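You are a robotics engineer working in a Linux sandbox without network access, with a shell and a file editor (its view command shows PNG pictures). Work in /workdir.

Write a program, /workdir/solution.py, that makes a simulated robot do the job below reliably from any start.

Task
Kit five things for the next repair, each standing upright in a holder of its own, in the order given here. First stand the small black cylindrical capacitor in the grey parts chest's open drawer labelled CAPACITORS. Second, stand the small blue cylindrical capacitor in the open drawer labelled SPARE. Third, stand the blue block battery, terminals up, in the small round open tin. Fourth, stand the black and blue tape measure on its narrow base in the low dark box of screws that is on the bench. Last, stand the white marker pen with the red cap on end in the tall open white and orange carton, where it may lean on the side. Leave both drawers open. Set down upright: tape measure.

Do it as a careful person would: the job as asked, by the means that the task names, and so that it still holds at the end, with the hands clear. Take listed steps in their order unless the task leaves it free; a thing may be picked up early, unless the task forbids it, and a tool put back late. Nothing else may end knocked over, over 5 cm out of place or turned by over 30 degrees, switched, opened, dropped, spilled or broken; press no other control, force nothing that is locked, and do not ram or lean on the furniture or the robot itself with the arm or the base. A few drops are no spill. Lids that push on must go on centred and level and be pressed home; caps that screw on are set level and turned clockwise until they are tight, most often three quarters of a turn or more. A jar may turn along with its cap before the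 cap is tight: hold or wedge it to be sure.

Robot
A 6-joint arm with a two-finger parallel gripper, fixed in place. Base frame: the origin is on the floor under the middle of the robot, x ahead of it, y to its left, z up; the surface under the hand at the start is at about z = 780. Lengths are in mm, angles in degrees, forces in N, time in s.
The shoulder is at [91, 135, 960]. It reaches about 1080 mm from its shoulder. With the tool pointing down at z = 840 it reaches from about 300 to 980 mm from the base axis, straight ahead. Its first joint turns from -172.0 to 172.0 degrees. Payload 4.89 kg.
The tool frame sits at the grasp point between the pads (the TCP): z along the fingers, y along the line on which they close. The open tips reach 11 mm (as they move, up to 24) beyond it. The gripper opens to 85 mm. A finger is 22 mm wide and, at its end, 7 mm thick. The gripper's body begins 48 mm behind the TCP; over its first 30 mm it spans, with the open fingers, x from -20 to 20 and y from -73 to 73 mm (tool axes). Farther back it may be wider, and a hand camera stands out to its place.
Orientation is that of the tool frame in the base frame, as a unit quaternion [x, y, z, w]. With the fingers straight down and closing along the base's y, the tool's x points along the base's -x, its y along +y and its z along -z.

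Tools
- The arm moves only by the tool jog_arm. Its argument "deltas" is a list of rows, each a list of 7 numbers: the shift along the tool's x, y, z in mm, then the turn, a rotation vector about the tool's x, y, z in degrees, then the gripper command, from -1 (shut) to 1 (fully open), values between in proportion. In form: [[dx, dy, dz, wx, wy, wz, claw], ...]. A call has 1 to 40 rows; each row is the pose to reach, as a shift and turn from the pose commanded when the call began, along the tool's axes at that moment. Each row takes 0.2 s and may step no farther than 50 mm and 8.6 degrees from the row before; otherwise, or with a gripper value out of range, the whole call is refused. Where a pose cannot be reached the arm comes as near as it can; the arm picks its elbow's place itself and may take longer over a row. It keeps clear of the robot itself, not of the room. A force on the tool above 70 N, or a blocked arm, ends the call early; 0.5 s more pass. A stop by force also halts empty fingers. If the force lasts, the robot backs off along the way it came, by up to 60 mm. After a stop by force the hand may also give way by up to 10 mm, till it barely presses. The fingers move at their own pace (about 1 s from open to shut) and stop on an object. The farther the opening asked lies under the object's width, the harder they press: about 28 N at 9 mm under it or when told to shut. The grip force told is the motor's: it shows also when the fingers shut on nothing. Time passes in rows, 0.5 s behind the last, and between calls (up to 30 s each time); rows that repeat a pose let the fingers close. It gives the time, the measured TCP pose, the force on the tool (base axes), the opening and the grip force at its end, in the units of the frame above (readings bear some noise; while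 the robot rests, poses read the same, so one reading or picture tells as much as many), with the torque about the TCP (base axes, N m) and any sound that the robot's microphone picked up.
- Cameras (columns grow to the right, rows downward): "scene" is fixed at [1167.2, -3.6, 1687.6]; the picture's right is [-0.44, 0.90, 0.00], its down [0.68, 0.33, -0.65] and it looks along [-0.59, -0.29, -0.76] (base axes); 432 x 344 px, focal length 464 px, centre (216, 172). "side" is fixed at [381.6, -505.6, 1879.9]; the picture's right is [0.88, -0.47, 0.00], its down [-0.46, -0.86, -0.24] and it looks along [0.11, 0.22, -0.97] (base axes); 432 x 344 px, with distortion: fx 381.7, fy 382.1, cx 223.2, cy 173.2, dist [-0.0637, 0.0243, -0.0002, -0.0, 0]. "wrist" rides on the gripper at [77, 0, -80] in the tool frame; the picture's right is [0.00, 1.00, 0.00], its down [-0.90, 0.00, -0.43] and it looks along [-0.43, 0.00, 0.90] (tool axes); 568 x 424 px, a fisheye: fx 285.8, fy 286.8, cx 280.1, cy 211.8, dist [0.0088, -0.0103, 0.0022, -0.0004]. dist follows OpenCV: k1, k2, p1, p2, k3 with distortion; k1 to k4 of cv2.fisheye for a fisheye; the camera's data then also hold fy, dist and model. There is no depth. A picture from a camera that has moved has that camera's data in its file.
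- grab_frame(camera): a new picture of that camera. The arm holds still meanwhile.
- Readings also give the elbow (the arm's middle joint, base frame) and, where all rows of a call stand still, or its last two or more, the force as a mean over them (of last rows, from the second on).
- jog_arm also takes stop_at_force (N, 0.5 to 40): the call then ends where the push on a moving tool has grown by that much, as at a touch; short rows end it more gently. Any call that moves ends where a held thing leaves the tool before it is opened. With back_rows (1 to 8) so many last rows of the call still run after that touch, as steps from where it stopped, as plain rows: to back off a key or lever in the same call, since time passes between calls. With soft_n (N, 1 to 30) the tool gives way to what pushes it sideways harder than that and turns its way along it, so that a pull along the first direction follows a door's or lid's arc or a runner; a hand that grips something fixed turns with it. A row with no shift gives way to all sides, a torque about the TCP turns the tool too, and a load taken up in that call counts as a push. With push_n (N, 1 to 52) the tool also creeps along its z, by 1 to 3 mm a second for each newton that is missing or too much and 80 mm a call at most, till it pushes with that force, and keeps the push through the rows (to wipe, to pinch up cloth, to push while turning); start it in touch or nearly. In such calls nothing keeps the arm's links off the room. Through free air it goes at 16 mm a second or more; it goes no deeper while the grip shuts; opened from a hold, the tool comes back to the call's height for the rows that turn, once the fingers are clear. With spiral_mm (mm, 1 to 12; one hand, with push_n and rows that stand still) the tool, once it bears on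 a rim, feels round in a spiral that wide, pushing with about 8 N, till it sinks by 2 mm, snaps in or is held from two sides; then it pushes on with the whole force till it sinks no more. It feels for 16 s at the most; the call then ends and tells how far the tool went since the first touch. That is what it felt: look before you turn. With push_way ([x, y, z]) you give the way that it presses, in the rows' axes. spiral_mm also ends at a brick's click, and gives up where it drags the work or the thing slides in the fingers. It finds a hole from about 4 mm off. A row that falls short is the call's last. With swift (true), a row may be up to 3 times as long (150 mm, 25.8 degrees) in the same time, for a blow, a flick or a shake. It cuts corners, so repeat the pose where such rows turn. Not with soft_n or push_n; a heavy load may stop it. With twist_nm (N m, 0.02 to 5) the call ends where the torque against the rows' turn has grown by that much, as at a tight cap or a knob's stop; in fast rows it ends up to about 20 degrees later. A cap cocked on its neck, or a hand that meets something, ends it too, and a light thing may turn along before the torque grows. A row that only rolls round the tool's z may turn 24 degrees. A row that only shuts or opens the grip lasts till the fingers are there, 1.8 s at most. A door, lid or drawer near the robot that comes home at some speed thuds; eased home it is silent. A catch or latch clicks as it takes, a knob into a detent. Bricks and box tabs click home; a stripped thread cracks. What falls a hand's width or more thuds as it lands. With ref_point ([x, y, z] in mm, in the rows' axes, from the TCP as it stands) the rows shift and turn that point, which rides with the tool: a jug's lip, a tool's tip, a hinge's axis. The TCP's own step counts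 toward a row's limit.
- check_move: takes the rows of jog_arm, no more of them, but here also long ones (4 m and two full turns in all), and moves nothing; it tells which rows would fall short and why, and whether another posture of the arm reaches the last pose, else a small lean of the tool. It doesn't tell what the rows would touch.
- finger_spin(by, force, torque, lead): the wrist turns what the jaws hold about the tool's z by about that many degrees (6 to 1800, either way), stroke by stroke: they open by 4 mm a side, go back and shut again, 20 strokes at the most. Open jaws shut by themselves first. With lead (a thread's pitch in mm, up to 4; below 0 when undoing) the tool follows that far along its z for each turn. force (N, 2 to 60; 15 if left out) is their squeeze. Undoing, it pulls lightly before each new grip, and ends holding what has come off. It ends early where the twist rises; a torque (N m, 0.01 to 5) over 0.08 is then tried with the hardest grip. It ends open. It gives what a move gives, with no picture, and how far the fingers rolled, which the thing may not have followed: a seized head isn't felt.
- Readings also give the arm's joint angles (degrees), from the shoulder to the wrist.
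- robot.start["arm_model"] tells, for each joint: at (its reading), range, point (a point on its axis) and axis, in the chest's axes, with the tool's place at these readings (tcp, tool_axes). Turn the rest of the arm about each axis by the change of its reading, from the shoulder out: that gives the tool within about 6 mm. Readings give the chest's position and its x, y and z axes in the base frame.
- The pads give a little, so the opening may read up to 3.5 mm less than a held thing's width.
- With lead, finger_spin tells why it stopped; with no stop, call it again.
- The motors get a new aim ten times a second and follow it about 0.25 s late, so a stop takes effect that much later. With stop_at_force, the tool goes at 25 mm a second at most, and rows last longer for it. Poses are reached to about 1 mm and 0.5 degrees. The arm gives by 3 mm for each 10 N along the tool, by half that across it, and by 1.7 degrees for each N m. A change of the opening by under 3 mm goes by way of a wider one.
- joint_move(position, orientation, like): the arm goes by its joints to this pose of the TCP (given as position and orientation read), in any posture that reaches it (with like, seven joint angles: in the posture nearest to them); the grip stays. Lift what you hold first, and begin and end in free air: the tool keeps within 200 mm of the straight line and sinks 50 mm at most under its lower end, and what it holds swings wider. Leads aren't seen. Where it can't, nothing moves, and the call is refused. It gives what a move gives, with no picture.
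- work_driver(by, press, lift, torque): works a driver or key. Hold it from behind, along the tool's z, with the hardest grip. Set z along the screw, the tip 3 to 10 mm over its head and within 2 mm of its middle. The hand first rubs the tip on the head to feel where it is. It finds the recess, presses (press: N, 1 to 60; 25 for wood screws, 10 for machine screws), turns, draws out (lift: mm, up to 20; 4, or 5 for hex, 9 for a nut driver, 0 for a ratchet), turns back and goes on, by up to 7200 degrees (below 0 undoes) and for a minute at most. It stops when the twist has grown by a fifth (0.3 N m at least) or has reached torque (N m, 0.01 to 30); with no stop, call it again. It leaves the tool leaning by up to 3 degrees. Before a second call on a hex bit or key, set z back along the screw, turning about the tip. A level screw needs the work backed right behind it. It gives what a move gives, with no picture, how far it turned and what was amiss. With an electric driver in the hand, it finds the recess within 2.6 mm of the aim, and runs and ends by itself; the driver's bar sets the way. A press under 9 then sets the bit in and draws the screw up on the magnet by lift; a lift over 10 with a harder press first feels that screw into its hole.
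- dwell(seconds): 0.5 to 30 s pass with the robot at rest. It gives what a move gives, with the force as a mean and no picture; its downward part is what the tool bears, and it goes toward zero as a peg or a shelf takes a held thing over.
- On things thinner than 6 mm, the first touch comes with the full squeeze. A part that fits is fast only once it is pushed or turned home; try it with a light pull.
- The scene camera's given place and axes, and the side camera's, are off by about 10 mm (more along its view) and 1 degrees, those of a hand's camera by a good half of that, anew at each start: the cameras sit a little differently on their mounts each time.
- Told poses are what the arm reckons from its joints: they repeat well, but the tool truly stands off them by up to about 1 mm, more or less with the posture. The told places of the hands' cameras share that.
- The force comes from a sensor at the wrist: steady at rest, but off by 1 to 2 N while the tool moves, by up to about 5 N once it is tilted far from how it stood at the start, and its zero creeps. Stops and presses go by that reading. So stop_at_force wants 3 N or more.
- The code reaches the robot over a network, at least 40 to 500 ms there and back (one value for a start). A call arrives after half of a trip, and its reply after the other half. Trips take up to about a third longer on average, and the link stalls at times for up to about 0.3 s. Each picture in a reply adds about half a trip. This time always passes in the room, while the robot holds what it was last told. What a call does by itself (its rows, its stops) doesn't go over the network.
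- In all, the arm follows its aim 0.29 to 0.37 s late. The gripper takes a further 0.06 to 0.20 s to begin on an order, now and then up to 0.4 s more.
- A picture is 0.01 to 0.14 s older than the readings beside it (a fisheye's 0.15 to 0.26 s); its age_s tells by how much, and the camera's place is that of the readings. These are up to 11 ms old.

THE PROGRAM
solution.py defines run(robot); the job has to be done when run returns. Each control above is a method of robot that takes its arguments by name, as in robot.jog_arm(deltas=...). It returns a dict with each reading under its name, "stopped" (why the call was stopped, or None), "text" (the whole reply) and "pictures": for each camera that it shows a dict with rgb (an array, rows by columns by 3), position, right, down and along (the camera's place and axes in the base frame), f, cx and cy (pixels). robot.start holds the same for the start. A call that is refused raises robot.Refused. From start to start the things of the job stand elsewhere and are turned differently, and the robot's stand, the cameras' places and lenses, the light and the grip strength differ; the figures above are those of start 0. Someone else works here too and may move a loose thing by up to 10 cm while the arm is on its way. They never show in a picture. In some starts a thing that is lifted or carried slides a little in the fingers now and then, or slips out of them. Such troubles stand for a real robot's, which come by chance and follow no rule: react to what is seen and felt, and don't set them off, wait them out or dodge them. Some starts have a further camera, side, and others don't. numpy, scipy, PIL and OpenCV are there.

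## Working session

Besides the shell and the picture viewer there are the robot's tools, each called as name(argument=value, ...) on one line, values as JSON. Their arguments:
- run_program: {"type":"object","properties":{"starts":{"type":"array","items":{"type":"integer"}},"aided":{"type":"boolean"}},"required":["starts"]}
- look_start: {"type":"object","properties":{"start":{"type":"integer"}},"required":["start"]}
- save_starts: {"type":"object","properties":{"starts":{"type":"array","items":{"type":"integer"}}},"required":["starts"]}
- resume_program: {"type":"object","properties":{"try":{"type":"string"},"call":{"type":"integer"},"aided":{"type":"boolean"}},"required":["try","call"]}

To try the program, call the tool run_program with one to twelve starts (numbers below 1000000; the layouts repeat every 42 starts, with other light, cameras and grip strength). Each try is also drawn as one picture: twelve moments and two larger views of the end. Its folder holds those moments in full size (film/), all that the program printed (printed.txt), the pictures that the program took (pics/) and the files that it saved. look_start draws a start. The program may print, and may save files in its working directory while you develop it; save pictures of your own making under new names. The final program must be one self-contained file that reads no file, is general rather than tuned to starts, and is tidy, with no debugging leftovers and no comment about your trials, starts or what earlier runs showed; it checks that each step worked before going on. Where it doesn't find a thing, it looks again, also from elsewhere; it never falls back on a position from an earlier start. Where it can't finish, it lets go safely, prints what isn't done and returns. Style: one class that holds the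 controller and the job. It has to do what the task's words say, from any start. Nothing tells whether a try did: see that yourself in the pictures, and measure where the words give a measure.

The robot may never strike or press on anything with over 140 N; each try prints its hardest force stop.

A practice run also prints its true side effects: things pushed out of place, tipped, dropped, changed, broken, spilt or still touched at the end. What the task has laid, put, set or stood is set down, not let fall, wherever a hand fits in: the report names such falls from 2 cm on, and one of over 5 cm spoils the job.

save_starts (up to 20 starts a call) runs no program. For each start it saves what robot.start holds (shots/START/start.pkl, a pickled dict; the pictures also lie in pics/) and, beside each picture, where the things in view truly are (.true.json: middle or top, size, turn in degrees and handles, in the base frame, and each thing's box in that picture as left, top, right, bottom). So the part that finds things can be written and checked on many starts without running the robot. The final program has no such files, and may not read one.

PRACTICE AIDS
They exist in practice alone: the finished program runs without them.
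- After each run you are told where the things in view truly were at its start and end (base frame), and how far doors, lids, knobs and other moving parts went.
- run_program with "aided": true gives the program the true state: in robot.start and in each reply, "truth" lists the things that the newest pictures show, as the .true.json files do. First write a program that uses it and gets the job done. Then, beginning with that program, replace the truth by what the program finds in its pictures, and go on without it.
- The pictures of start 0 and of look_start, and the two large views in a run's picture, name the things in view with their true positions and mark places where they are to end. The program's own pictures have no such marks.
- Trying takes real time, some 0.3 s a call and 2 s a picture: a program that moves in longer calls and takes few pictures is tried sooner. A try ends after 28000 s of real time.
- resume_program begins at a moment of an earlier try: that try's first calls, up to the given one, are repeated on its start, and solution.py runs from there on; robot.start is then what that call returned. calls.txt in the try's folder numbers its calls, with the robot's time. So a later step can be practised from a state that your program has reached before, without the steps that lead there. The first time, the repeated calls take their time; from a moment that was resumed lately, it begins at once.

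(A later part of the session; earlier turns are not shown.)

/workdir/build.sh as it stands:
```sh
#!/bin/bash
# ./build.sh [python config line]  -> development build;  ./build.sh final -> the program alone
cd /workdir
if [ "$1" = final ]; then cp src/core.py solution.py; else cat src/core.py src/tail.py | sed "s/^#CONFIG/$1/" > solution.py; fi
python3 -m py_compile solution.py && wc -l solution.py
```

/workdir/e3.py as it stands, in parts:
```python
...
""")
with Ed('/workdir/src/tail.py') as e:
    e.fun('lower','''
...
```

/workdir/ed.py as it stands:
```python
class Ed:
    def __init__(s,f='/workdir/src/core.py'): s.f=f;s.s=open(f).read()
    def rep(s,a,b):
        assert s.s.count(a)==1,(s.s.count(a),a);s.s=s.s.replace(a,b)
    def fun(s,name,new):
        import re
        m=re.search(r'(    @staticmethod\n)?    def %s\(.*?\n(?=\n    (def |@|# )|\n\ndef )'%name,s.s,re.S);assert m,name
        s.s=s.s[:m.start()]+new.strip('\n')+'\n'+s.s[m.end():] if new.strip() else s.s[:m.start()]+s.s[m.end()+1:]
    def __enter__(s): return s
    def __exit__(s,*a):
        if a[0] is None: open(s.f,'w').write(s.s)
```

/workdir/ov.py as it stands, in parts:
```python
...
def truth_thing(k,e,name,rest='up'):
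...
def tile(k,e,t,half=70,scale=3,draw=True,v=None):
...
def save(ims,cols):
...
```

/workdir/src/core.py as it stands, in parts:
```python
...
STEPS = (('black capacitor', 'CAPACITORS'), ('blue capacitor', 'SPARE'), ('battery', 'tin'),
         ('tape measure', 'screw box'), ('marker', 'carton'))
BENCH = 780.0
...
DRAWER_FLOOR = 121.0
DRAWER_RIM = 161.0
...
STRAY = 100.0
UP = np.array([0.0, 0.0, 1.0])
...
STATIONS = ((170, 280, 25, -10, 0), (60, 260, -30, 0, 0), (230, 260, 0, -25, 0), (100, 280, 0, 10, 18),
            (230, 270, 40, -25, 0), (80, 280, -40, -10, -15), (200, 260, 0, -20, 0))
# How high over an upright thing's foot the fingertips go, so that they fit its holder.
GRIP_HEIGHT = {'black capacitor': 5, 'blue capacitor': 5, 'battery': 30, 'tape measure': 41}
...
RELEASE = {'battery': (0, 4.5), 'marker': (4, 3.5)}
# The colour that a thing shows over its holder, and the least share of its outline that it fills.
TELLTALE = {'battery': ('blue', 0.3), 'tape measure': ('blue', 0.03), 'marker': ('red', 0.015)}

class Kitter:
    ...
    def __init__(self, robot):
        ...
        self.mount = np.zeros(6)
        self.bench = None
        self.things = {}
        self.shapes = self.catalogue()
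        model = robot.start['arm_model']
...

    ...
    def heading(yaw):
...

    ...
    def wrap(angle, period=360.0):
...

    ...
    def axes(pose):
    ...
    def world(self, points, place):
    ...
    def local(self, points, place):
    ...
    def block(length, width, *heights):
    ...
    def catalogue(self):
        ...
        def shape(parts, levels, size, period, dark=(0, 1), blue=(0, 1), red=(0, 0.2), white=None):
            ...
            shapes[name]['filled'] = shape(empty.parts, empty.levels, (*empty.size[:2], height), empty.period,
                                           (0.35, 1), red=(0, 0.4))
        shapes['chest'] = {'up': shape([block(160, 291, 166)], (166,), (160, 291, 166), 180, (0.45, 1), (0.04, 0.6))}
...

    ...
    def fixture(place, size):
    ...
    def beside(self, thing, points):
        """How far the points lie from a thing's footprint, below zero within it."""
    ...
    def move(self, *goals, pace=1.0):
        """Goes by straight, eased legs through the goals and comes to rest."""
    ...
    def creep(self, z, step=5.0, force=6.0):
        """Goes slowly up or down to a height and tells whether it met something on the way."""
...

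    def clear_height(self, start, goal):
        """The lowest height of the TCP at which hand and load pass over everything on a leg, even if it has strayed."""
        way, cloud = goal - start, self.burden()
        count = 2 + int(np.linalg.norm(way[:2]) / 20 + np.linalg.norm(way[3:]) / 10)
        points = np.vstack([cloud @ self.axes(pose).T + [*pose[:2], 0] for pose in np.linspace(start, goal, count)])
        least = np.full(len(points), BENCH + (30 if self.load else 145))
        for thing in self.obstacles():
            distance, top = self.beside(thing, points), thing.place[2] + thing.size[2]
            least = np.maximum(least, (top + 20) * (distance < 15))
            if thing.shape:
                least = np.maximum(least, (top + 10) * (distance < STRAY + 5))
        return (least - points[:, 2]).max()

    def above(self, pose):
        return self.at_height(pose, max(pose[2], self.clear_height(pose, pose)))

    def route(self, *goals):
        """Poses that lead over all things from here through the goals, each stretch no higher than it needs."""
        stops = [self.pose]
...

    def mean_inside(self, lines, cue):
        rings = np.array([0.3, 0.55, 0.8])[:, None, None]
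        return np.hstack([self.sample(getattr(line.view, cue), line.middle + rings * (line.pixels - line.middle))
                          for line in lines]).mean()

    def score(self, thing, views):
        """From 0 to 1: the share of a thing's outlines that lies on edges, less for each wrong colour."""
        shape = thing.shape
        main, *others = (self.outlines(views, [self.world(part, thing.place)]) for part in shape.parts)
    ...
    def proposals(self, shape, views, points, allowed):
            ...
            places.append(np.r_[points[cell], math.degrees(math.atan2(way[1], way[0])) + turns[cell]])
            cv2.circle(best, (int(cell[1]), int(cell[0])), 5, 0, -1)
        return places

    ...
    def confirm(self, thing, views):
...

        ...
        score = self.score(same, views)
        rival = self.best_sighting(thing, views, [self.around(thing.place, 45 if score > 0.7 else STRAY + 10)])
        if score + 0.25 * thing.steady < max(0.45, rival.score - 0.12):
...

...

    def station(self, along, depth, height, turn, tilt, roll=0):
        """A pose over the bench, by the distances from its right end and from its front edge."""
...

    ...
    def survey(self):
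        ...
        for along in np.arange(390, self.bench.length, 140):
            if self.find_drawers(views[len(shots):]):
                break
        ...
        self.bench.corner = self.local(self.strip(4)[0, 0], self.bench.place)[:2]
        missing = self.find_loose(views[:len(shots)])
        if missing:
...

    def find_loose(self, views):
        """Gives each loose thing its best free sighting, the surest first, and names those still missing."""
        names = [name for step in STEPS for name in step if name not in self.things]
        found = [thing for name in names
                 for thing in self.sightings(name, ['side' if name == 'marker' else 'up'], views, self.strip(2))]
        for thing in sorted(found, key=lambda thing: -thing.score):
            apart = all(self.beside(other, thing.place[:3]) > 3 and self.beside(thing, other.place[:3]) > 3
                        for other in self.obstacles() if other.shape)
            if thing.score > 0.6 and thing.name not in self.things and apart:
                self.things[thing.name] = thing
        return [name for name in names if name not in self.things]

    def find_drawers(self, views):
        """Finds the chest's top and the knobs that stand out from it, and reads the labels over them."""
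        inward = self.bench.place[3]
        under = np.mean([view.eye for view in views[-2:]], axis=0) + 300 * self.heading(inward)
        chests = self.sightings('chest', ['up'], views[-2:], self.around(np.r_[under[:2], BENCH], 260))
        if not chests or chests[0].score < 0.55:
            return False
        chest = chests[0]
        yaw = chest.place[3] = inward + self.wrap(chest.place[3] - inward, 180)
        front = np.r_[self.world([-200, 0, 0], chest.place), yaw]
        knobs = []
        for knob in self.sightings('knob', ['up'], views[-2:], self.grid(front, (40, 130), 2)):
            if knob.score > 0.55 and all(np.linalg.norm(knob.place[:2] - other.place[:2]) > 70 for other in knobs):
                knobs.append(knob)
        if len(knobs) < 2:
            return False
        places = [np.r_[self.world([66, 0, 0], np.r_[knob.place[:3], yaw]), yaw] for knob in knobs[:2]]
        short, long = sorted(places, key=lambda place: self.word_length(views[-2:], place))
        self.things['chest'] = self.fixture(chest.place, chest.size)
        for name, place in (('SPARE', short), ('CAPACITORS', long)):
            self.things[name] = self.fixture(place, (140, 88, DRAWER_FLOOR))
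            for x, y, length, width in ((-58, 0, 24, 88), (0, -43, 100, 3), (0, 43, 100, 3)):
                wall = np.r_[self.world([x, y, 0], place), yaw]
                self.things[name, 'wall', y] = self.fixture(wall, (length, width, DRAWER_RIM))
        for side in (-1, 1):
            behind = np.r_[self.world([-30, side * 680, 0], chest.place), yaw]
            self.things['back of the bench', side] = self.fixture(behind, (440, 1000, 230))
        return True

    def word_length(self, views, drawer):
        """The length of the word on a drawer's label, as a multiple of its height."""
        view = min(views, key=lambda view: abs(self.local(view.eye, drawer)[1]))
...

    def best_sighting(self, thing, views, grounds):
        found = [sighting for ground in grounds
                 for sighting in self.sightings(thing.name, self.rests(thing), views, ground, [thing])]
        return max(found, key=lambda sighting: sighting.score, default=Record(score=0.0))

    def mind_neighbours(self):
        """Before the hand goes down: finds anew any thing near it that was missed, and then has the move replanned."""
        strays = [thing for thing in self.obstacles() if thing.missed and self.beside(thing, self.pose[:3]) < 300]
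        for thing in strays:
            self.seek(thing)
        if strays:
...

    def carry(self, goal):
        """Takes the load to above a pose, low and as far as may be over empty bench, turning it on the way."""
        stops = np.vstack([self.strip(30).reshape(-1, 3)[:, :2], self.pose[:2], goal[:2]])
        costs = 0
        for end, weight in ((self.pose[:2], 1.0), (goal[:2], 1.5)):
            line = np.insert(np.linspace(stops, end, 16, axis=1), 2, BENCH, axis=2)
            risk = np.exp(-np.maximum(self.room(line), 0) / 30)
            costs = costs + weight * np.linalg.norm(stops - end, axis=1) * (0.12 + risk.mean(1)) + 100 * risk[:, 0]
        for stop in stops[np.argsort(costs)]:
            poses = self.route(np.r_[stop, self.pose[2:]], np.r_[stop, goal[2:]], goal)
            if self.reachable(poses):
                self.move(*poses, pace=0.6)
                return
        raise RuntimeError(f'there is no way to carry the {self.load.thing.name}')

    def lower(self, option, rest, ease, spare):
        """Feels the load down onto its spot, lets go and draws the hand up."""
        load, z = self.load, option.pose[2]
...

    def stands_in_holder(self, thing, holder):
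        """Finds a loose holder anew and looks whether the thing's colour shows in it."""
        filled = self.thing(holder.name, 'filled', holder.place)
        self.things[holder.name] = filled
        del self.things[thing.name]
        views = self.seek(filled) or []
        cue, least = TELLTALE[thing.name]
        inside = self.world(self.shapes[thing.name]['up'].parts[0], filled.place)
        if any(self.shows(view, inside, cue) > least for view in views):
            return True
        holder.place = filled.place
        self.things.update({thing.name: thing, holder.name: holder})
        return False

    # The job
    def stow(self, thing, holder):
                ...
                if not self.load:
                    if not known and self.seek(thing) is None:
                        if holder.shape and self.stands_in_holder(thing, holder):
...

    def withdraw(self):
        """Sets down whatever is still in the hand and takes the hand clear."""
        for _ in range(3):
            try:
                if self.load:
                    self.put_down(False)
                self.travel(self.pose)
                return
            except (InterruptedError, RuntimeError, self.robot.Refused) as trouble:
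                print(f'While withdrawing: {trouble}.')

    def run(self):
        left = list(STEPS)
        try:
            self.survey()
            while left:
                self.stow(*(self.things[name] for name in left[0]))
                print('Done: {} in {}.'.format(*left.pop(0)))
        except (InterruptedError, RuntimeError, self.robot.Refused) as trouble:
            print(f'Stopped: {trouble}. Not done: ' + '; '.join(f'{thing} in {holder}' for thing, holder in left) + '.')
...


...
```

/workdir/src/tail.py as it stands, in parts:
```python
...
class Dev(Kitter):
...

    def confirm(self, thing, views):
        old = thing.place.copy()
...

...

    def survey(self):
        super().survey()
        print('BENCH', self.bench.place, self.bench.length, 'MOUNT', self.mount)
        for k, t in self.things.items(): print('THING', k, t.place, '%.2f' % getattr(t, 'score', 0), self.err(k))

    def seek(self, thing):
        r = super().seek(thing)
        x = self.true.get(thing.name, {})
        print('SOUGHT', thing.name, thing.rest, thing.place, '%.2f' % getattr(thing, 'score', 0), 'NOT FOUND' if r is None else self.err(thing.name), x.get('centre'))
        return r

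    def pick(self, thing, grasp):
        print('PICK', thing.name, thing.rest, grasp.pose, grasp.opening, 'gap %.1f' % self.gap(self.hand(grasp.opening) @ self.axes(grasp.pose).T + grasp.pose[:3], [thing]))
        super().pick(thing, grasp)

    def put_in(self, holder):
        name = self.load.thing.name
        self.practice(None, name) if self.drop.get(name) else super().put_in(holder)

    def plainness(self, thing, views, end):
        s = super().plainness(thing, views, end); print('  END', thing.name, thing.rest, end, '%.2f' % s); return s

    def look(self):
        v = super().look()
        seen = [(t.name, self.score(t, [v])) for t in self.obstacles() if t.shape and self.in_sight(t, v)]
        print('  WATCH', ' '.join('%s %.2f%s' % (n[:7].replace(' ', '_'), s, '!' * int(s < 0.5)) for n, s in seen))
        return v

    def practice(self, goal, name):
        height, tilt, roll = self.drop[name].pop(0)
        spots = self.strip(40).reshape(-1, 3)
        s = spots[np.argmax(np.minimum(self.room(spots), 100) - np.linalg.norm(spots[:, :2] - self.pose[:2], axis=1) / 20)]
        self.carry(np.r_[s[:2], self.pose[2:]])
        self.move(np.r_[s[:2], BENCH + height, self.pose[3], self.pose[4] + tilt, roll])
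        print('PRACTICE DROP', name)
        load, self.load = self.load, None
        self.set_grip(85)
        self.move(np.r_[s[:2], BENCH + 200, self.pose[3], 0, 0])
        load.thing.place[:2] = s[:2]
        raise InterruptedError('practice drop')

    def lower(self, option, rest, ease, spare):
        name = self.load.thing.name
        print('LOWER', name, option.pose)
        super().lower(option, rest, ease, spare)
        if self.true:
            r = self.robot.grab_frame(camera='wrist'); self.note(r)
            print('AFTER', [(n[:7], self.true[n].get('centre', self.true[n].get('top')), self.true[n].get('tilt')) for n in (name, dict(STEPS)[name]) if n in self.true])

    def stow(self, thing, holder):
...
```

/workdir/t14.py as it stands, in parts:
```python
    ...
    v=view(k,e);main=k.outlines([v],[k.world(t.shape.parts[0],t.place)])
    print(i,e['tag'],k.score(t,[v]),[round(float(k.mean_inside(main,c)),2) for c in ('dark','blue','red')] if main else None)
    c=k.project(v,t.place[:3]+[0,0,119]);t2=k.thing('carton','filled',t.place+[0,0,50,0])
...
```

View /workdir/v/a.png

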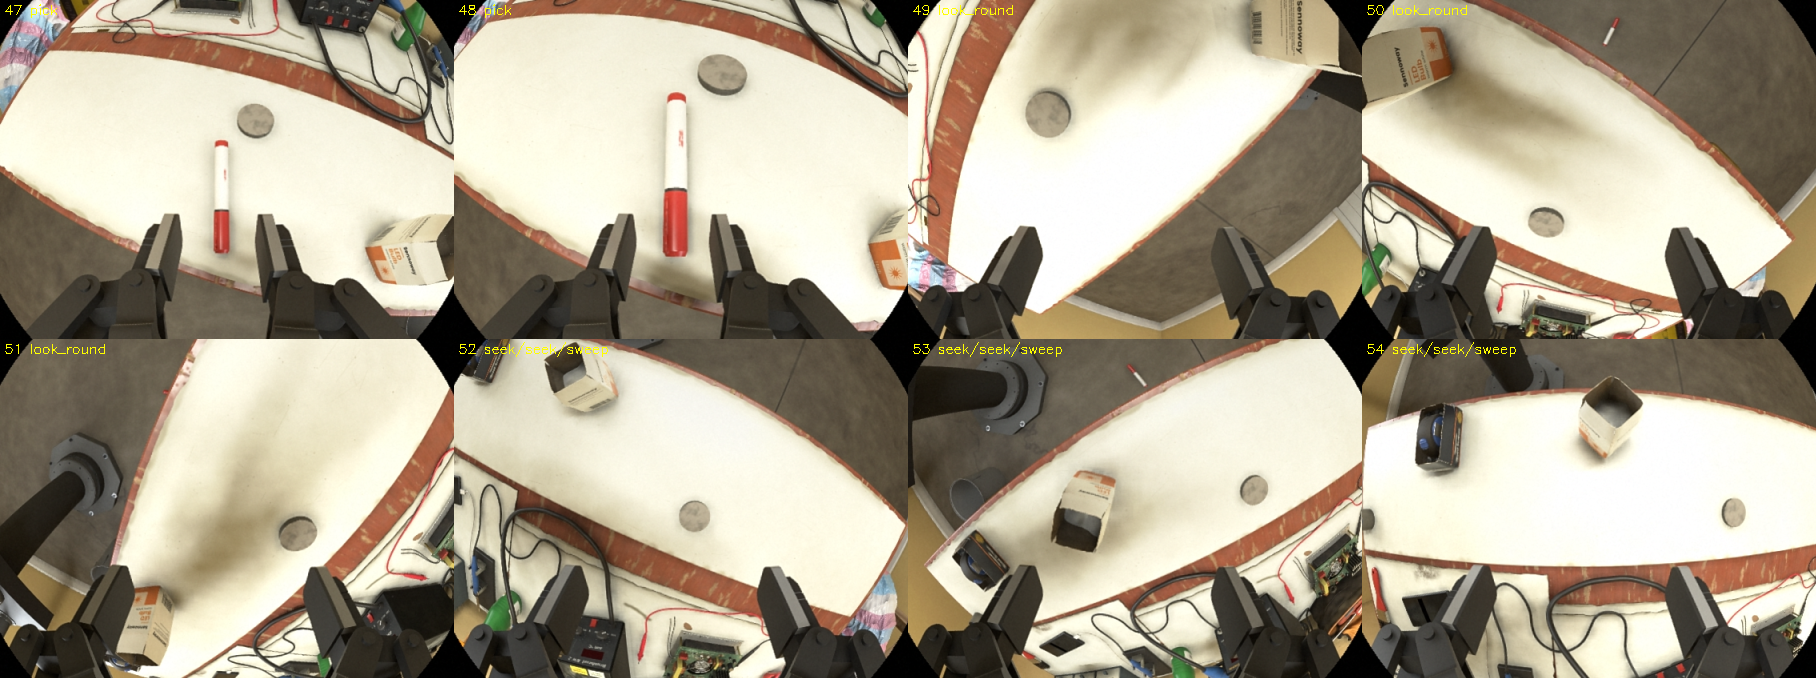

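```bash
cd /workdir && grep -h SHOWS runs/015_*/printed.txt runs/010*/printed.txt runs/00[89]*/printed.txt | awk '{print $2,$3}' | sort | tr '\n' ' ' | cut -c1-1500; cat > e1.py <<'EOF'
from ed import Ed
with Ed() as e:
    e.rep("""                                           (0.35, 1), red=(0, 0.4))""", """                                           (0.25, 1), red=(0, 0.7))""")
    e.rep("""        self.bench = None
""", """        self.bench = None
        self.first = Record(views=[], things=[])
""")
    e.fun('clear_height', '''    def clear_height(self, start, goal):
        """The lowest height of the TCP at which hand and load pass over everything on a leg.

        Loose things get room to have strayed, except where the hand is down beside them already.
        """
        way, cloud = goal - start, self.burden()
        count = 2 + int(np.linalg.norm(way[:2]) / 20 + np.linalg.norm(way[3:]) / 10)
        points = np.vstack([cloud @ self.axes(pose).T + [*pose[:2], 0] for pose in np.linspace(start, goal, count)])
        now = cloud @ self.axes(self.pose).T + self.pose[:3]
        least = np.full(len(points), BENCH + (30 if self.load else 145))
        for thing in self.obstacles():
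            distance, top = self.beside(thing, points), thing.place[2] + thing.size[2]
            least = np.maximum(least, (top + 20) * (distance < 15))
            if thing.shape:
                margin = self.beside(thing, now[now[:, 2] < top]).min(initial=STRAY + 10) - 5
                least = np.maximum(least, (top + 10) * (distance < margin))
        return (least - points[:, 2]).max()
''')
    e.fun('mean_inside', '''    def mean_inside(self, lines, cue):
        total = count = 0
        for line in lines:
            pixels = line.middle + np.array([0.3, 0.55, 0.8])[:, None, None] * (line.pixels - line.middle)
            seen = self.sample(line.view.seen, pixels) + 1e-3
            total, count = total + (self.sample(getattr(line.view, cue), pixels) * seen).sum(), count + seen.sum()
        return total / count
''')
    e.rep("""            cv2.circle(best, (int(cell[1]), int(cell[0])), 5, 0, -1)""",
          """            cv2.circle(best, (int(cell[1]), int(cell[0])), max(5, int(shape.size[1] / 10)), 0, -1)""")
    e.fun('survey', '''    def survey(self):
        """Finds the bench, sets up the camera, and finds the drawers, the things and their holders."""
        shots = []
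        for bearing in (-60, -25, 10):
            self.travel(np.r_[480 * self.heading(bearing) + (BENCH + 380) * UP, bearing, -15, 0])
            shots.append(self.shoot())
        self.find_bench([self.view(*shot) for shot in shots])
        shots += self.sweep()
        back = self.visit(180 + np.array([-70, 70, 0]), BACK_STATIONS)
        self.calibrate([self.view(*shot) for shot in shots + back])
        front, alongs = [self.view(*shot) for shot in shots], list(np.arange(330, self.bench.length, 150))
        while not self.find_drawers(back := [self.view(*shot) for shot in back]):
            if not alongs:
                raise RuntimeError('the two open drawers were not found')
            back = self.visit(alongs.pop(0) + np.array([-70, 70, 0]), BACK_STATIONS)
        free = np.uint8(self.least_ink(front + back, self.strip(4)) < 0.35)
        self.bench.room = 4 * cv2.distanceTransform(np.pad(free, 1), cv2.DIST_L2, 5)[1:-1, 1:-1]
        self.bench.corner = self.local(self.strip(4)[0, 0], self.bench.place)[:2]
        missing = self.find_loose(front)
        if missing:
            missing = self.find_loose([self.view(*shot) for shot in self.sweep(3)])
        if missing:
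            raise RuntimeError('not found: ' + ', '.join(missing))
        self.first = Record(views=front + back, things=[self.thing(thing.name, thing.rest, thing.place)
                                                        for thing in self.obstacles() if thing.shape])
''')
    e.fun('sweep', '''    def visit(self, alongs, stations):
        """Pictures from those stations that the arm reaches."""
        shots = []
        for along, station in zip(alongs, stations):
            pose = self.station(along, *station)
            if self.links(pose) is not None:
                self.travel(pose)
                shots.append(self.shoot())
        return shots

    def sweep(self, shift=0):
        """Pictures of the whole front strip, from many sides."""
        return self.visit(np.linspace(self.bench.length - 280, 110, len(STATIONS)), np.roll(STATIONS, shift, axis=0))
''')
    e.rep("def station(self, along, depth, height, turn, tilt, roll=0):", "def station(self, along, depth, height, turn, tilt, roll):")
    e.rep("""# How high over an upright""", """BACK_STATIONS = ((400, 270, 0, 10, 0), (430, 270, 0, 5, 0), (440, 380, 0, 28, 0))
# How high over an upright""")
    e.fun('find_loose', '''    def find_loose(self, views):
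        """Finds the loose things, the surest first and the doubtful ones up close, and names those still missing."""
        names = [name for step in STEPS for name in step if name not in self.things]
        found = {name: self.sightings(name, ['side' if name == 'marker' else 'up'], views, self.strip(2))
                 for name in names}
        for name in sorted(filter(found.get, names), key=lambda name: -found[name][0].score):
            tried, best = [], Record(score=0.0)
            for thing in found[name]:
                apart = all(self.beside(other, thing.place[:3]) > 3 and self.beside(thing, other.place[:3]) > 3
                            for other in self.obstacles() + tried if other.shape)
                if apart and thing.score > 0.5 and best.score < 0.85 and len(tried) < 3:
                    tried.append(thing)
                    sighting = thing if thing.score > 0.85 else self.inspect(thing, thing.place, STRAY + 10)
                    best = max(best, sighting, key=lambda sighting: sighting.score)
            if best.score > 0.6:
                self.things[name] = best
        return [name for name in names if name not in self.things]
''')
    e.fun('find_drawers', '''    def find_drawers(self, views):
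        """Finds the chest's top and the knobs that stand out from it, and reads the labels over them."""
        if not views:
            return False
        inward = self.bench.place[3]
        ahead = np.mean([view.eye for view in views], axis=0) + 330 * self.heading(inward)
        chests = self.sightings('chest', ['up'], views, self.around(np.r_[ahead[:2], BENCH], 260))
        if not chests or chests[0].score < 0.55:
            return False
        chest = chests[0]
        yaw = chest.place[3] = inward + self.wrap(chest.place[3] - inward, 180)
        front = np.r_[self.world([-200, 0, 0], chest.place), yaw]
        knobs = []
        for knob in self.sightings('knob', ['up'], views, self.grid(front, (40, 130), 2)):
            if knob.score > 0.55 and all(np.linalg.norm(knob.place[:2] - other.place[:2]) > 70 for other in knobs):
                knobs.append(knob)
        if len(knobs) < 2:
            return False
        places = [np.r_[self.world([66, 0, 0], np.r_[knob.place[:3], yaw]), yaw] for knob in knobs[:2]]
        short, long = sorted(places, key=lambda place: self.word_length(views[:2], place))
        self.things['chest'] = self.fixture(chest.place, chest.size)
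        for name, place in (('SPARE', short), ('CAPACITORS', long)):
            self.things[name] = self.fixture(place, (140, 88, DRAWER_FLOOR))
            for x, y, length, width in ((-58, 0, 24, 88), (0, -43, 100, 3), (0, 43, 100, 3)):
                wall = np.r_[self.world([x, y, 0], place), yaw]
                self.things[name, 'wall', y] = self.fixture(wall, (length, width, DRAWER_RIM))
        for side in (-1, 1):
            behind = np.r_[self.world([-30, side * 680, 0], chest.place), yaw]
            self.things['back of the bench', side] = self.fixture(behind, (440, 1000, 230))
        return True
''')
    e.fun('seek', '''    def inspect(self, thing, point, radius):
        """The best sighting of a thing round a point, or in a drawer near it, from three sides; with the views."""
        near = np.r_[point[:2], BENCH]
        yaws = self.bearing(near) + np.array([-110, -15, 80])
        views = self.look_round(near, yaws if self.pose[3] < yaws[1] else yaws[::-1])
        grounds = [self.around(near, radius)]
        for drawer in (self.things['SPARE'], self.things['CAPACITORS']):
            if 'capacitor' in thing.name and self.beside(drawer, near) < 60:
                grounds.append(self.grid(drawer.place + [0, 0, DRAWER_FLOOR, 0], (52, 44), 2))
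        best = self.best_sighting(thing, views, grounds)
        best.views = views
        return best

    def seek(self, thing):
        """Finds a thing anew, round its last place and, if it may have rolled, all over; tells whether it did."""
        if not self.load:
            self.grip = 85.0
        rolls = thing.name in dict(STEPS)
        best = self.inspect(thing, thing.place, 170 if rolls else STRAY + 15)
        if best.score < 0.7:
            lead = thing
            if rolls:
                grounds = [self.around(np.r_[thing.place[:2], BENCH], 280), self.strip(2)]
                lead = self.best_sighting(thing, best.views + [self.view(*shot) for shot in self.sweep()], grounds)
            if lead is thing or lead.score > 0.4:
                best = max(best, self.inspect(thing, lead.place, STRAY + 15), key=lambda sighting: sighting.score)
        unmoved = best.score > 0 and best.rest == thing.rest and np.linalg.norm(best.place[:3] - thing.place[:3]) < 3
        found, steady = best.score > (0.35 if unmoved else 0.55), (thing.steady + 1) * unmoved
        if found:
            vars(thing).update(vars(best))
            if thing.rest in ('side', 'edge') and thing.name != 'marker':
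                self.face_top(thing)
        thing.missed, thing.found, thing.steady = False, self.reading['time_s'], steady
        return found
''')
    e.fun('best_sighting', '''    def best_sighting(self, thing, views, grounds):
        """The best place for a thing on some grids. Look-alikes, which the survey showed already, count for less."""
        found = [sighting for ground in grounds
                 for sighting in self.sightings(thing.name, self.rests(thing), views, ground, [thing])]
        for sighting in found:
            if sighting.score > 0.3 and all(self.beside(old, sighting.place[:3]) > sighting.size[0] / 2
                                            for old in self.first.things):
                sighting.score -= 1.5 * max(self.score(sighting, self.first.views) - 0.35, 0)
        return max(found, key=lambda sighting: sighting.score, default=Record(score=0.0))
''')
    e.fun('carry', '''    def carry(self, goal):
        """Takes the load to above a pose, low and over empty bench away from the edges, turning it on the way."""
        start, end = (pose[:2] + (self.axes(pose) @ self.load.cloud.mean(0))[:2] for pose in (self.pose, goal))
        stops = np.vstack([self.strip(30).reshape(-1, 3)[:, :2], start, end])
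        costs = 0
        for point, weight in ((start, 1.0), (end, 1.5)):
            line = np.insert(np.linspace(stops, point, 16, axis=1), 2, BENCH, axis=2)
            inland = (self.local(line, self.bench.place)[..., :2] - self.bench.corner).min(-1)
            risk = np.exp(-np.maximum(self.room(line), 0) / 30) + 2 * np.exp(-np.maximum(inland, 0) / 60)
            costs = costs + weight * np.linalg.norm(stops - point, axis=1) * (0.12 + risk.mean(1)) + 100 * risk[:, 0]
        for stop in stops[np.argsort(costs)]:
            poses = self.route(self.pose + np.r_[stop - start, 0, 0, 0, 0], goal + np.r_[stop - end, 0, 0, 0, 0], goal)
            if self.reachable(poses):
                self.move(*poses, pace=0.6)
                return
        raise RuntimeError(f'there is no way to carry the {self.load.thing.name}')
''')
    e.fun('put_in', '''    def put_in(self, holder):
        """Stands the load in its holder."""
        load = self.load
        if holder.shape:
            floor = [0, 0, 2.5]
            yaws = self.yaws(holder.place, holder.shape.period or 10, holder.place[3])
        else:
            floor, yaws = [-8, 0, DRAWER_FLOOR], [holder.place[3]]
        option = self.choose([self.placing(self.world(floor, holder.place), yaw, load.grasp.leaning) for yaw in yaws],
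                             lambda _: load.width + 6, [holder] if holder.shape else list(self.things.values()))
        if option is None:
            raise RuntimeError('the hand has no room at the holder')
        self.carry(option.pose)
        if holder.shape:
            before = holder.place[3]
            self.expect(holder)
            option = self.placing(self.world(floor, holder.place), option.pose[3] + holder.place[3] - before,
                                  load.grasp.leaning)
            if holder.size[2] > 100:
                self.move(self.at_height(option.pose, self.pose[2]))
                if self.creep(option.pose[2] + holder.size[2] - 25, 5, 5):
                    raise InterruptedError(f'the {load.thing.name} met the rim')
                self.expect(holder)
        self.lower(option, 'up', *RELEASE.get(load.thing.name, (0, 7)))

    def expect(self, holder):
        """Looks whether a loose holder and its neighbours are still in place, and finds them anew if not."""
        self.move(self.pose)
        if not self.confirm(holder, [self.look()]):
            self.creep(self.pose[2] + 40, force=20)
            self.seek(holder)
            raise InterruptedError(f'the {holder.name} is not where it was')
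        self.mind_neighbours()
''')
    e.fun('stands_in_holder', '''    def stands_in_holder(self, thing, holder):
        """Finds a loose holder anew and looks whether the thing's colour shows in it."""
        filled = self.things[holder.name] = self.thing(holder.name, 'filled', holder.place)
        del self.things[thing.name]
        views = filled.views if self.seek(filled) else []
        self.things[thing.name] = thing
        cue, least = TELLTALE[thing.name]
        inside = self.world(self.shapes[thing.name]['up'].parts[0], filled.place)
        if any(self.shows(view, inside, cue) > least for view in views):
            return True
        holder.place = filled.place
        self.things[holder.name] = holder
        return False
''')
    e.rep("if not known and self.seek(thing) is None:", "if not known and not self.seek(thing):")
    e.rep("""                self.stow(*(self.things[name] for name in left[0]))
""", """                self.stow(*(self.things[name] for name in left[0]))
                del self.things[left[0][0]]
""")
with Ed('/workdir/src/tail.py') as e:
    e.rep("'NOT FOUND' if r is None else", "'NOT FOUND' if not r else")
    e.rep("    def confirm(self, thing, views):", """    def best_sighting(self, thing, views, grounds):
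        b = super().best_sighting(thing, views, grounds)
        if b.score: print('  BEST', thing.name, b.rest, b.place[[0, 1, 3]].round(), '%.2f' % b.score, 'old %.2f' % self.score(b, self.first.views))
        return b

    def confirm(self, thing, views):""")
EOF
python3 e1.py && ./build.sh && cat > t15.py <<'EOF'
from ov import *
for d in sorted(glob.glob('runs/015_*')+glob.glob('runs/010_*')+glob.glob('runs/00[89]_*')):
    try: k,L=load(d)
    except Exception: continue
    out=[]
    for i,e in enumerate(L):
        if e['current']=='marker' and e['tag']=='put_in' and 'carton' in e['true']:
            t=truth_thing(k,e,'carton');v=view(k,e);k.fit(t,[v],(4,1.5,.5));out.append('%.2f'%k.score(t,[v]))
    print(d,out[:6])
EOF
python3 t15.py
```

```text
blue 0.059 blue 0.059 blue 0.059 blue 0.069 blue 0.094 blue 0.114 blue 0.115 blue 0.116 blue 0.120 blue 0.165 blue 0.174 blue 0.178 blue 0.190 blue 0.446 blue 0.477 blue 0.481 blue 0.500 blue 0.507 blue 0.513 blue 0.516 blue 0.622 blue 0.653 blue 0.673 blue 0.684 blue 0.702 blue 0.731 red 0.000 red 0.000 red 0.000 red 0.000 red 0.017 red 0.135 red 0.136 red 0.136 red 0.148 red 0.168 red 0.169 red 0.292 red 0.336 
1255 solution.py
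runs/008_start0 []
runs/008_start1 []
runs/009_start2 []
runs/009_start3 []
runs/010_start0 ['0.71']
runs/010_start4 []
runs/010_start5 []
runs/010_start6 ['0.84']
runs/015_start11 ['0.77', '0.87', '0.88', '0.92']
runs/015_start13 ['0.86', '0.85']
runs/015_start19 ['0.93']
runs/015_start20 []
runs/015_start26 []
runs/015_start4 ['0.90']
runs/015_start5 []
runs/015_start6 ['0.78', '0.00', '0.83', '0.00', '0.83', '0.00']
```

```bash
cd /workdir && cat > t14.py <<'EOF'
from ov import *
ims=[]
for d in ('015_start11','015_start13','015_start19','010_start0','010_start6'):
    k,L=load('runs/'+d)
    for e in L[-3:]:
        if e['tag']!='look_round': continue
        t=truth_thing(k,e,'carton','filled');v=view(k,e);k.fit(t,[v],(4,1.5,.5))
        print(d,'%.2f'%k.score(t,[v]),['%.3f'%k.shows(v,k.world(k.block(s,s,120,136),t.place),'red') for s in (44,54,62)],e['true']['marker'])
        ims.append(tile(k,e,k.thing('carton','filled',t.place+[0,0,50,0]),90,1.6,draw=False,v=v))
save(ims,6)
EOF
python3 t14.py
```

```text
015_start13 0.87 ['0.172', '0.129', '0.108'] {'name': 'marker pen', 'centre': [869.0, -95.0, 850.0], 'size': [135.0, 20.0, 18.0], 'yaw': -81.0, 'tilt': 90, 'foot_top_z': [783.0, 918.0]}
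015_start13 0.71 ['0.113', '0.090', '0.086'] {'name': 'marker pen', 'centre': [869.0, -95.0, 850.0], 'size': [135.0, 20.0, 18.0], 'yaw': -81.0, 'tilt': 90, 'foot_top_z': [783.0, 918.0]}
015_start13 0.77 ['0.143', '0.104', '0.083'] {'name': 'marker pen', 'centre': [869.0, -95.0, 850.0], 'size': [135.0, 20.0, 18.0], 'yaw': -81.0, 'tilt': 90, 'foot_top_z': [783.0, 918.0]}
010_start0 0.71 ['0.150', '0.106', '0.083'] {'name': 'marker pen', 'centre': [668.0, -175.0, 850.0], 'size': [135.0, 20.0, 18.0], 'yaw': -135.0, 'tilt': 90, 'foot_top_z': [783.0, 918.0]}
010_start0 0.72 ['0.137', '0.099', '0.078'] {'name': 'marker pen', 'centre': [668.0, -175.0, 850.0], 'size': [135.0, 20.0, 18.0], 'yaw': -135.0, 'tilt': 90, 'foot_top_z': [783.0, 918.0]}
010_start0 0.81 ['0.123', '0.088', '0.069'] {'name': 'marker pen', 'centre': [668.0, -175.0, 850.0], 'size': [135.0, 20.0, 18.0], 'yaw': -135.0, 'tilt': 90, 'foot_top_z': [783.0, 918.0]}
010_start6 0.62 ['0.178', '0.131', '0.109'] {'name': 'marker pen', 'centre': [814.0, -56.0, 851.0], 'size': [135.0, 20.0, 18.0], 'yaw': 17.0, 'tilt': 90, 'foot_top_z': [783.0, 918.0]}
010_start6 0.79 ['0.169', '0.132', '0.110'] {'name': 'marker pen', 'centre': [814.0, -55.0, 850.0], 'size': [135.0, 20.0, 18.0], 'yaw': -120.0, 'tilt': 90, 'foot_top_z': [783.0, 918.0]}
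010_start6 0.82 ['0.148', '0.106', '0.084'] {'name': 'marker pen', 'centre': [814.0, -55.0, 850.0], 'size': [135.0, 20.0, 18.0], 'yaw': -120.0, 'tilt': 90, 'foot_top_z': [783.0, 918.0]}
```

View /workdir/v/a.png

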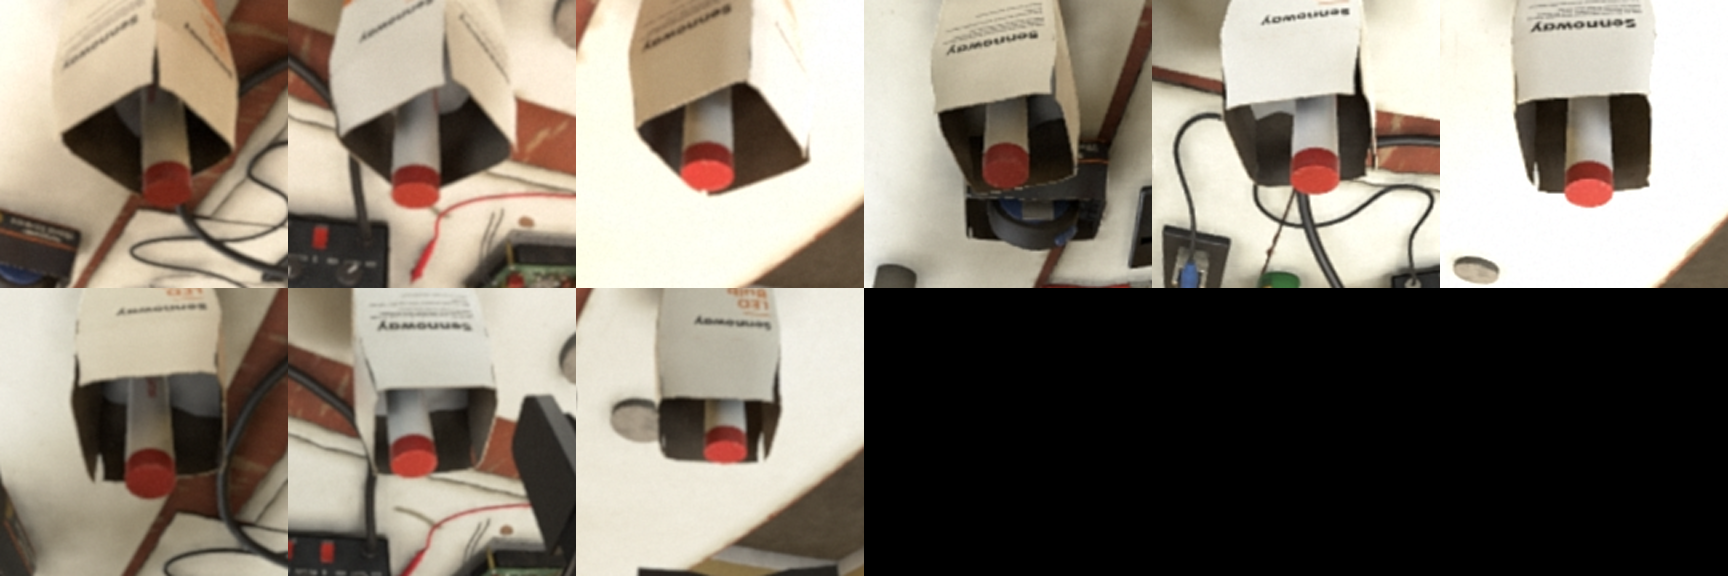

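```bash
cd /workdir && cat > e2.py <<'EOF'
from ed import Ed
with Ed() as e:
    e.rep("'marker': ('red', 0.015)", "'marker': ('red', 0.06)")
    e.rep("if any(self.shows(view, inside, cue) > least for view in views):", "if sum(self.shows(view, inside, cue) - least for view in views) > 0:")
    e.fun('withdraw', '''    def withdraw(self):
        """Sets down whatever is still in the hand, on a free spot or else straight below, and takes the hand clear."""
        for attempt in range(4):
            try:
                if self.load and attempt < 2:
                    self.put_down(False)
                elif self.load:
                    self.creep(BENCH, 3, 4)
                    width, self.load = self.load.width, None
                    self.set_grip(width + 7)
                self.travel(self.pose)
                return
            except (InterruptedError, RuntimeError, self.robot.Refused) as trouble:
                print(f'While withdrawing: {trouble}.')
''')
EOF
python3 e2.py && ./build.sh
```

```text
1259 solution.py
```

run_program(starts=[4,5,6,20,26,1,2,3], aided=true)

```text
start 4: the program ran to its end; ended at 331 s after 157 calls; force stops 0; side effects: none; picture: runs/016_start4/film.png
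truly, at the start (base frame, mm): capacitor middle [286.0, -263.0, 798.0], turned -67.0 degrees; capacitors drawer top [693.0, -537.0, 900.0], turned -135.0 degrees; capacitor middle [286.0, -390.0, 798.0], turned 90.0 degrees; spare drawer top [559.0, -672.0, 900.0], turned -135.0 degrees; block battery middle [465.0, -289.0, 804.0], turned -118.0 degrees; small tin middle [306.0, -450.0, 799.0], turned 153.0 degrees; tape measure middle [394.0, -126.0, 813.0], turned 151.0 degrees; box of wood screws middle [534.0, -333.0, 806.0], turned -152.0 degrees; marker pen middle [747.0, 210.0, 789.0], turned -157.0 degrees; light bulb box middle [651.0, -186.0, 839.0], turned -160.0 degrees; wooden stand middle [1811.0, 661.0, 415.0], turned -76.0 degrees; paint brush middle [476.0, -556.0, 787.0], turned -47.0 degrees
truly, at the end (base frame, mm): capacitor middle [688.0, -530.0, 919.0], turned -66.0 degrees; capacitors drawer top [693.0, -537.0, 900.0], turned -135.0 degrees; capacitor middle [553.0, -667.0, 919.0], turned 91.0 degrees; spare drawer top [559.0, -672.0, 900.0], turned -135.0 degrees; block battery middle [308.0, -449.0, 806.0], turned -115.0 degrees; small tin middle [306.0, -449.0, 799.0], turned 152.0 degrees; tape measure middle [533.0, -334.0, 816.0], turned -150.0 degrees; box of wood screws middle [534.0, -333.0, 806.0], turned -152.0 degrees; marker pen middle [651.0, -185.0, 850.0], turned -156.0 degrees; light bulb box middle [651.0, -186.0, 839.0], turned -160.0 degrees; air gun hose middle [828.0, -200.0, 811.0]; iron cord middle [772.0, -292.0, 788.0]; charging plug middle [616.0, -401.0, 784.0], turned 150.0 degrees; iron heat knob middle [950.0, -254.0, 848.0], turned to 0.0 degrees (shut 0.0, open 270.0); alcohol spray bottle trigger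 middle [883.0, -388.0, 960.0], turned to -0.0 degrees (shut 0.0, open 20.0); air flow knob middle [971.0, -208.0, 848.0], turned to 135.0 degrees (shut 0.0, open 270.0)
truly, parts that move: air heat knob turns from 0 (shut) to 270 (open) degrees: 0 at the start, 0 to 0 on the way, 0 at the end; air flow knob turns from 0 (shut) to 270 (open) degrees: 135 at the start, 135 to 135 on the way, 135 at the end; iron heat knob turns from 0 (shut) to 270 (open) degrees: 0 at the start, 0 to 0 on the way, 0 at the end; air switch turns from -12 (shut) to 12 (open) degrees: -12 at the start, -12 to -12 on the way, -12 at the end; alcohol spray bottle trigger turns from 0 (shut) to 20 (open) degrees: -0 at the start, -0 to -0 on the way, -0 at the end; right bench drawer slides from 0 (shut) to 300 (open) mm: 0 at the start, 0 to 0 on the way, 0 at the end; capacitors drawer slides from 0 (shut) to 105 (open) mm: 105 at the start, 105 to 105 on the way, 105 at the end; spare drawer slides from 0 (shut) to 105 (open) mm: 105 at the start, 105 to 105 on the way, 105 at the end


































































































































































































































































































































































































































































































































































































































































































































































































































































































































































































































































































































































































































































































































































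































































































































































































































































































































































































































































































































































































































































































































































































































































































































































































































































































































































































































.

start 5: the program ran to its end; ended at 380 s after 185 calls; force stops 0; side effects: none; picture: runs/016_start5/film.png
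truly, at the start (base frame, mm): capacitor middle [473.0, -163.0, 798.0], turned -71.0 degrees; capacitors drawer top [764.0, -608.0, 900.0], turned -135.0 degrees; capacitor middle [337.0, -366.0, 798.0], turned 79.0 degrees; spare drawer top [629.0, -743.0, 900.0], turned -135.0 degrees; block battery middle [390.0, -372.0, 804.0], turned -8.0 degrees; small tin middle [530.0, -322.0, 799.0], turned -91.0 degrees; tape measure middle [552.0, -188.0, 813.0], turned -19.0 degrees; box of wood screws middle [647.0, -282.0, 806.0], turned 49.0 degrees; marker pen middle [665.0, -71.0, 789.0], turned 158.0 degrees; light bulb box middle [779.0, -165.0, 839.0], turned -129.0 degrees; wooden stand middle [1882.0, 591.0, 415.0], turned -76.0 degrees
truly, at the end (base frame, mm): capacitor middle [758.0, -603.0, 919.0], turned -51.0 degrees; capacitors drawer top [764.0, -608.0, 900.0], turned -135.0 degrees; capacitor middle [623.0, -738.0, 919.0], turned 79.0 degrees; spare drawer top [629.0, -743.0, 900.0], turned -135.0 degrees; block battery middle [531.0, -323.0, 806.0], turned -5.0 degrees; small tin middle [530.0, -322.0, 799.0], turned -92.0 degrees; tape measure middle [648.0, -283.0, 816.0], turned 48.0 degrees; box of wood screws middle [647.0, -282.0, 806.0], turned 49.0 degrees; marker pen middle [777.0, -163.0, 850.0], turned -124.0 degrees; light bulb box middle [779.0, -165.0, 839.0], turned -129.0 degrees; wooden stand middle [1882.0, 591.0, 415.0], turned -76.0 degrees; air gun hose middle [898.0, -271.0, 811.0]; iron cord middle [843.0, -362.0, 788.0]; iron heat knob middle [1021.0, -324.0, 848.0], turned to 0.0 degrees (shut 0.0, open 270.0); air flow knob middle [1042.0, -279.0, 848.0], turned to 135.0 degrees (shut 0.0, open 270.0); tin lid middle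 [919.0, 0.0, 785.0], turned -135.0 degrees
truly, parts that move: air heat knob turns from 0 (shut) to 270 (open) degrees: 0 at the start, 0 to 0 on the way, 0 at the end; air flow knob turns from 0 (shut) to 270 (open) degrees: 135 at the start, 135 to 135 on the way, 135 at the end; iron heat knob turns from 0 (shut) to 270 (open) degrees: 0 at the start, 0 to 0 on the way, 0 at the end; air switch turns from -12 (shut) to 12 (open) degrees: -12 at the start, -12 to -12 on the way, -12 at the end; alcohol spray bottle trigger turns from 0 (shut) to 20 (open) degrees: -0 at the start, -0 to -0 on the way, -0 at the end; capacitors drawer slides from 0 (shut) to 105 (open) mm: 105 at the start, 104.9 to 105 on the way, 104.9 at the end; spare drawer slides from 0 (shut) to 105 (open) mm: 105 at the start, 104.9 to 105 on the way, 104.9 at the end; cells drawer slides from 0 (shut) to 105 (open) mm: 0 at the start, 0 to 0 on the way, 0 at the end






























































































































































































































































































































































































































































































































































































































































































































































































































































































































































































































































































































































































































































































































































































































































































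



































































































































































































































































































































































































































































































































































































































































































































































































































































































































































































































































































.

start 6: the program ran to its end; ended at 313 s after 151 calls; force stops 0; side effects: none; picture: runs/016_start6/film.png
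truly, at the start (base frame, mm): capacitor middle [561.0, -48.0, 798.0], turned 67.0 degrees; capacitors drawer top [764.0, -537.0, 900.0], turned -135.0 degrees; capacitor middle [395.0, -453.0, 798.0], turned 137.0 degrees; spare drawer top [629.0, -672.0, 900.0], turned -135.0 degrees; block battery middle [649.0, -80.0, 804.0], turned 136.0 degrees; small tin middle [518.0, -273.0, 799.0], turned 173.0 degrees; tape measure middle [448.0, -128.0, 813.0], turned 27.0 degrees; box of wood screws middle [598.0, -173.0, 806.0], turned -110.0 degrees; marker pen middle [747.0, 68.0, 789.0], turned 22.0 degrees; light bulb box middle [810.0, -77.0, 839.0], turned 160.0 degrees; wooden stand middle [1882.0, 661.0, 415.0], turned -76.0 degrees
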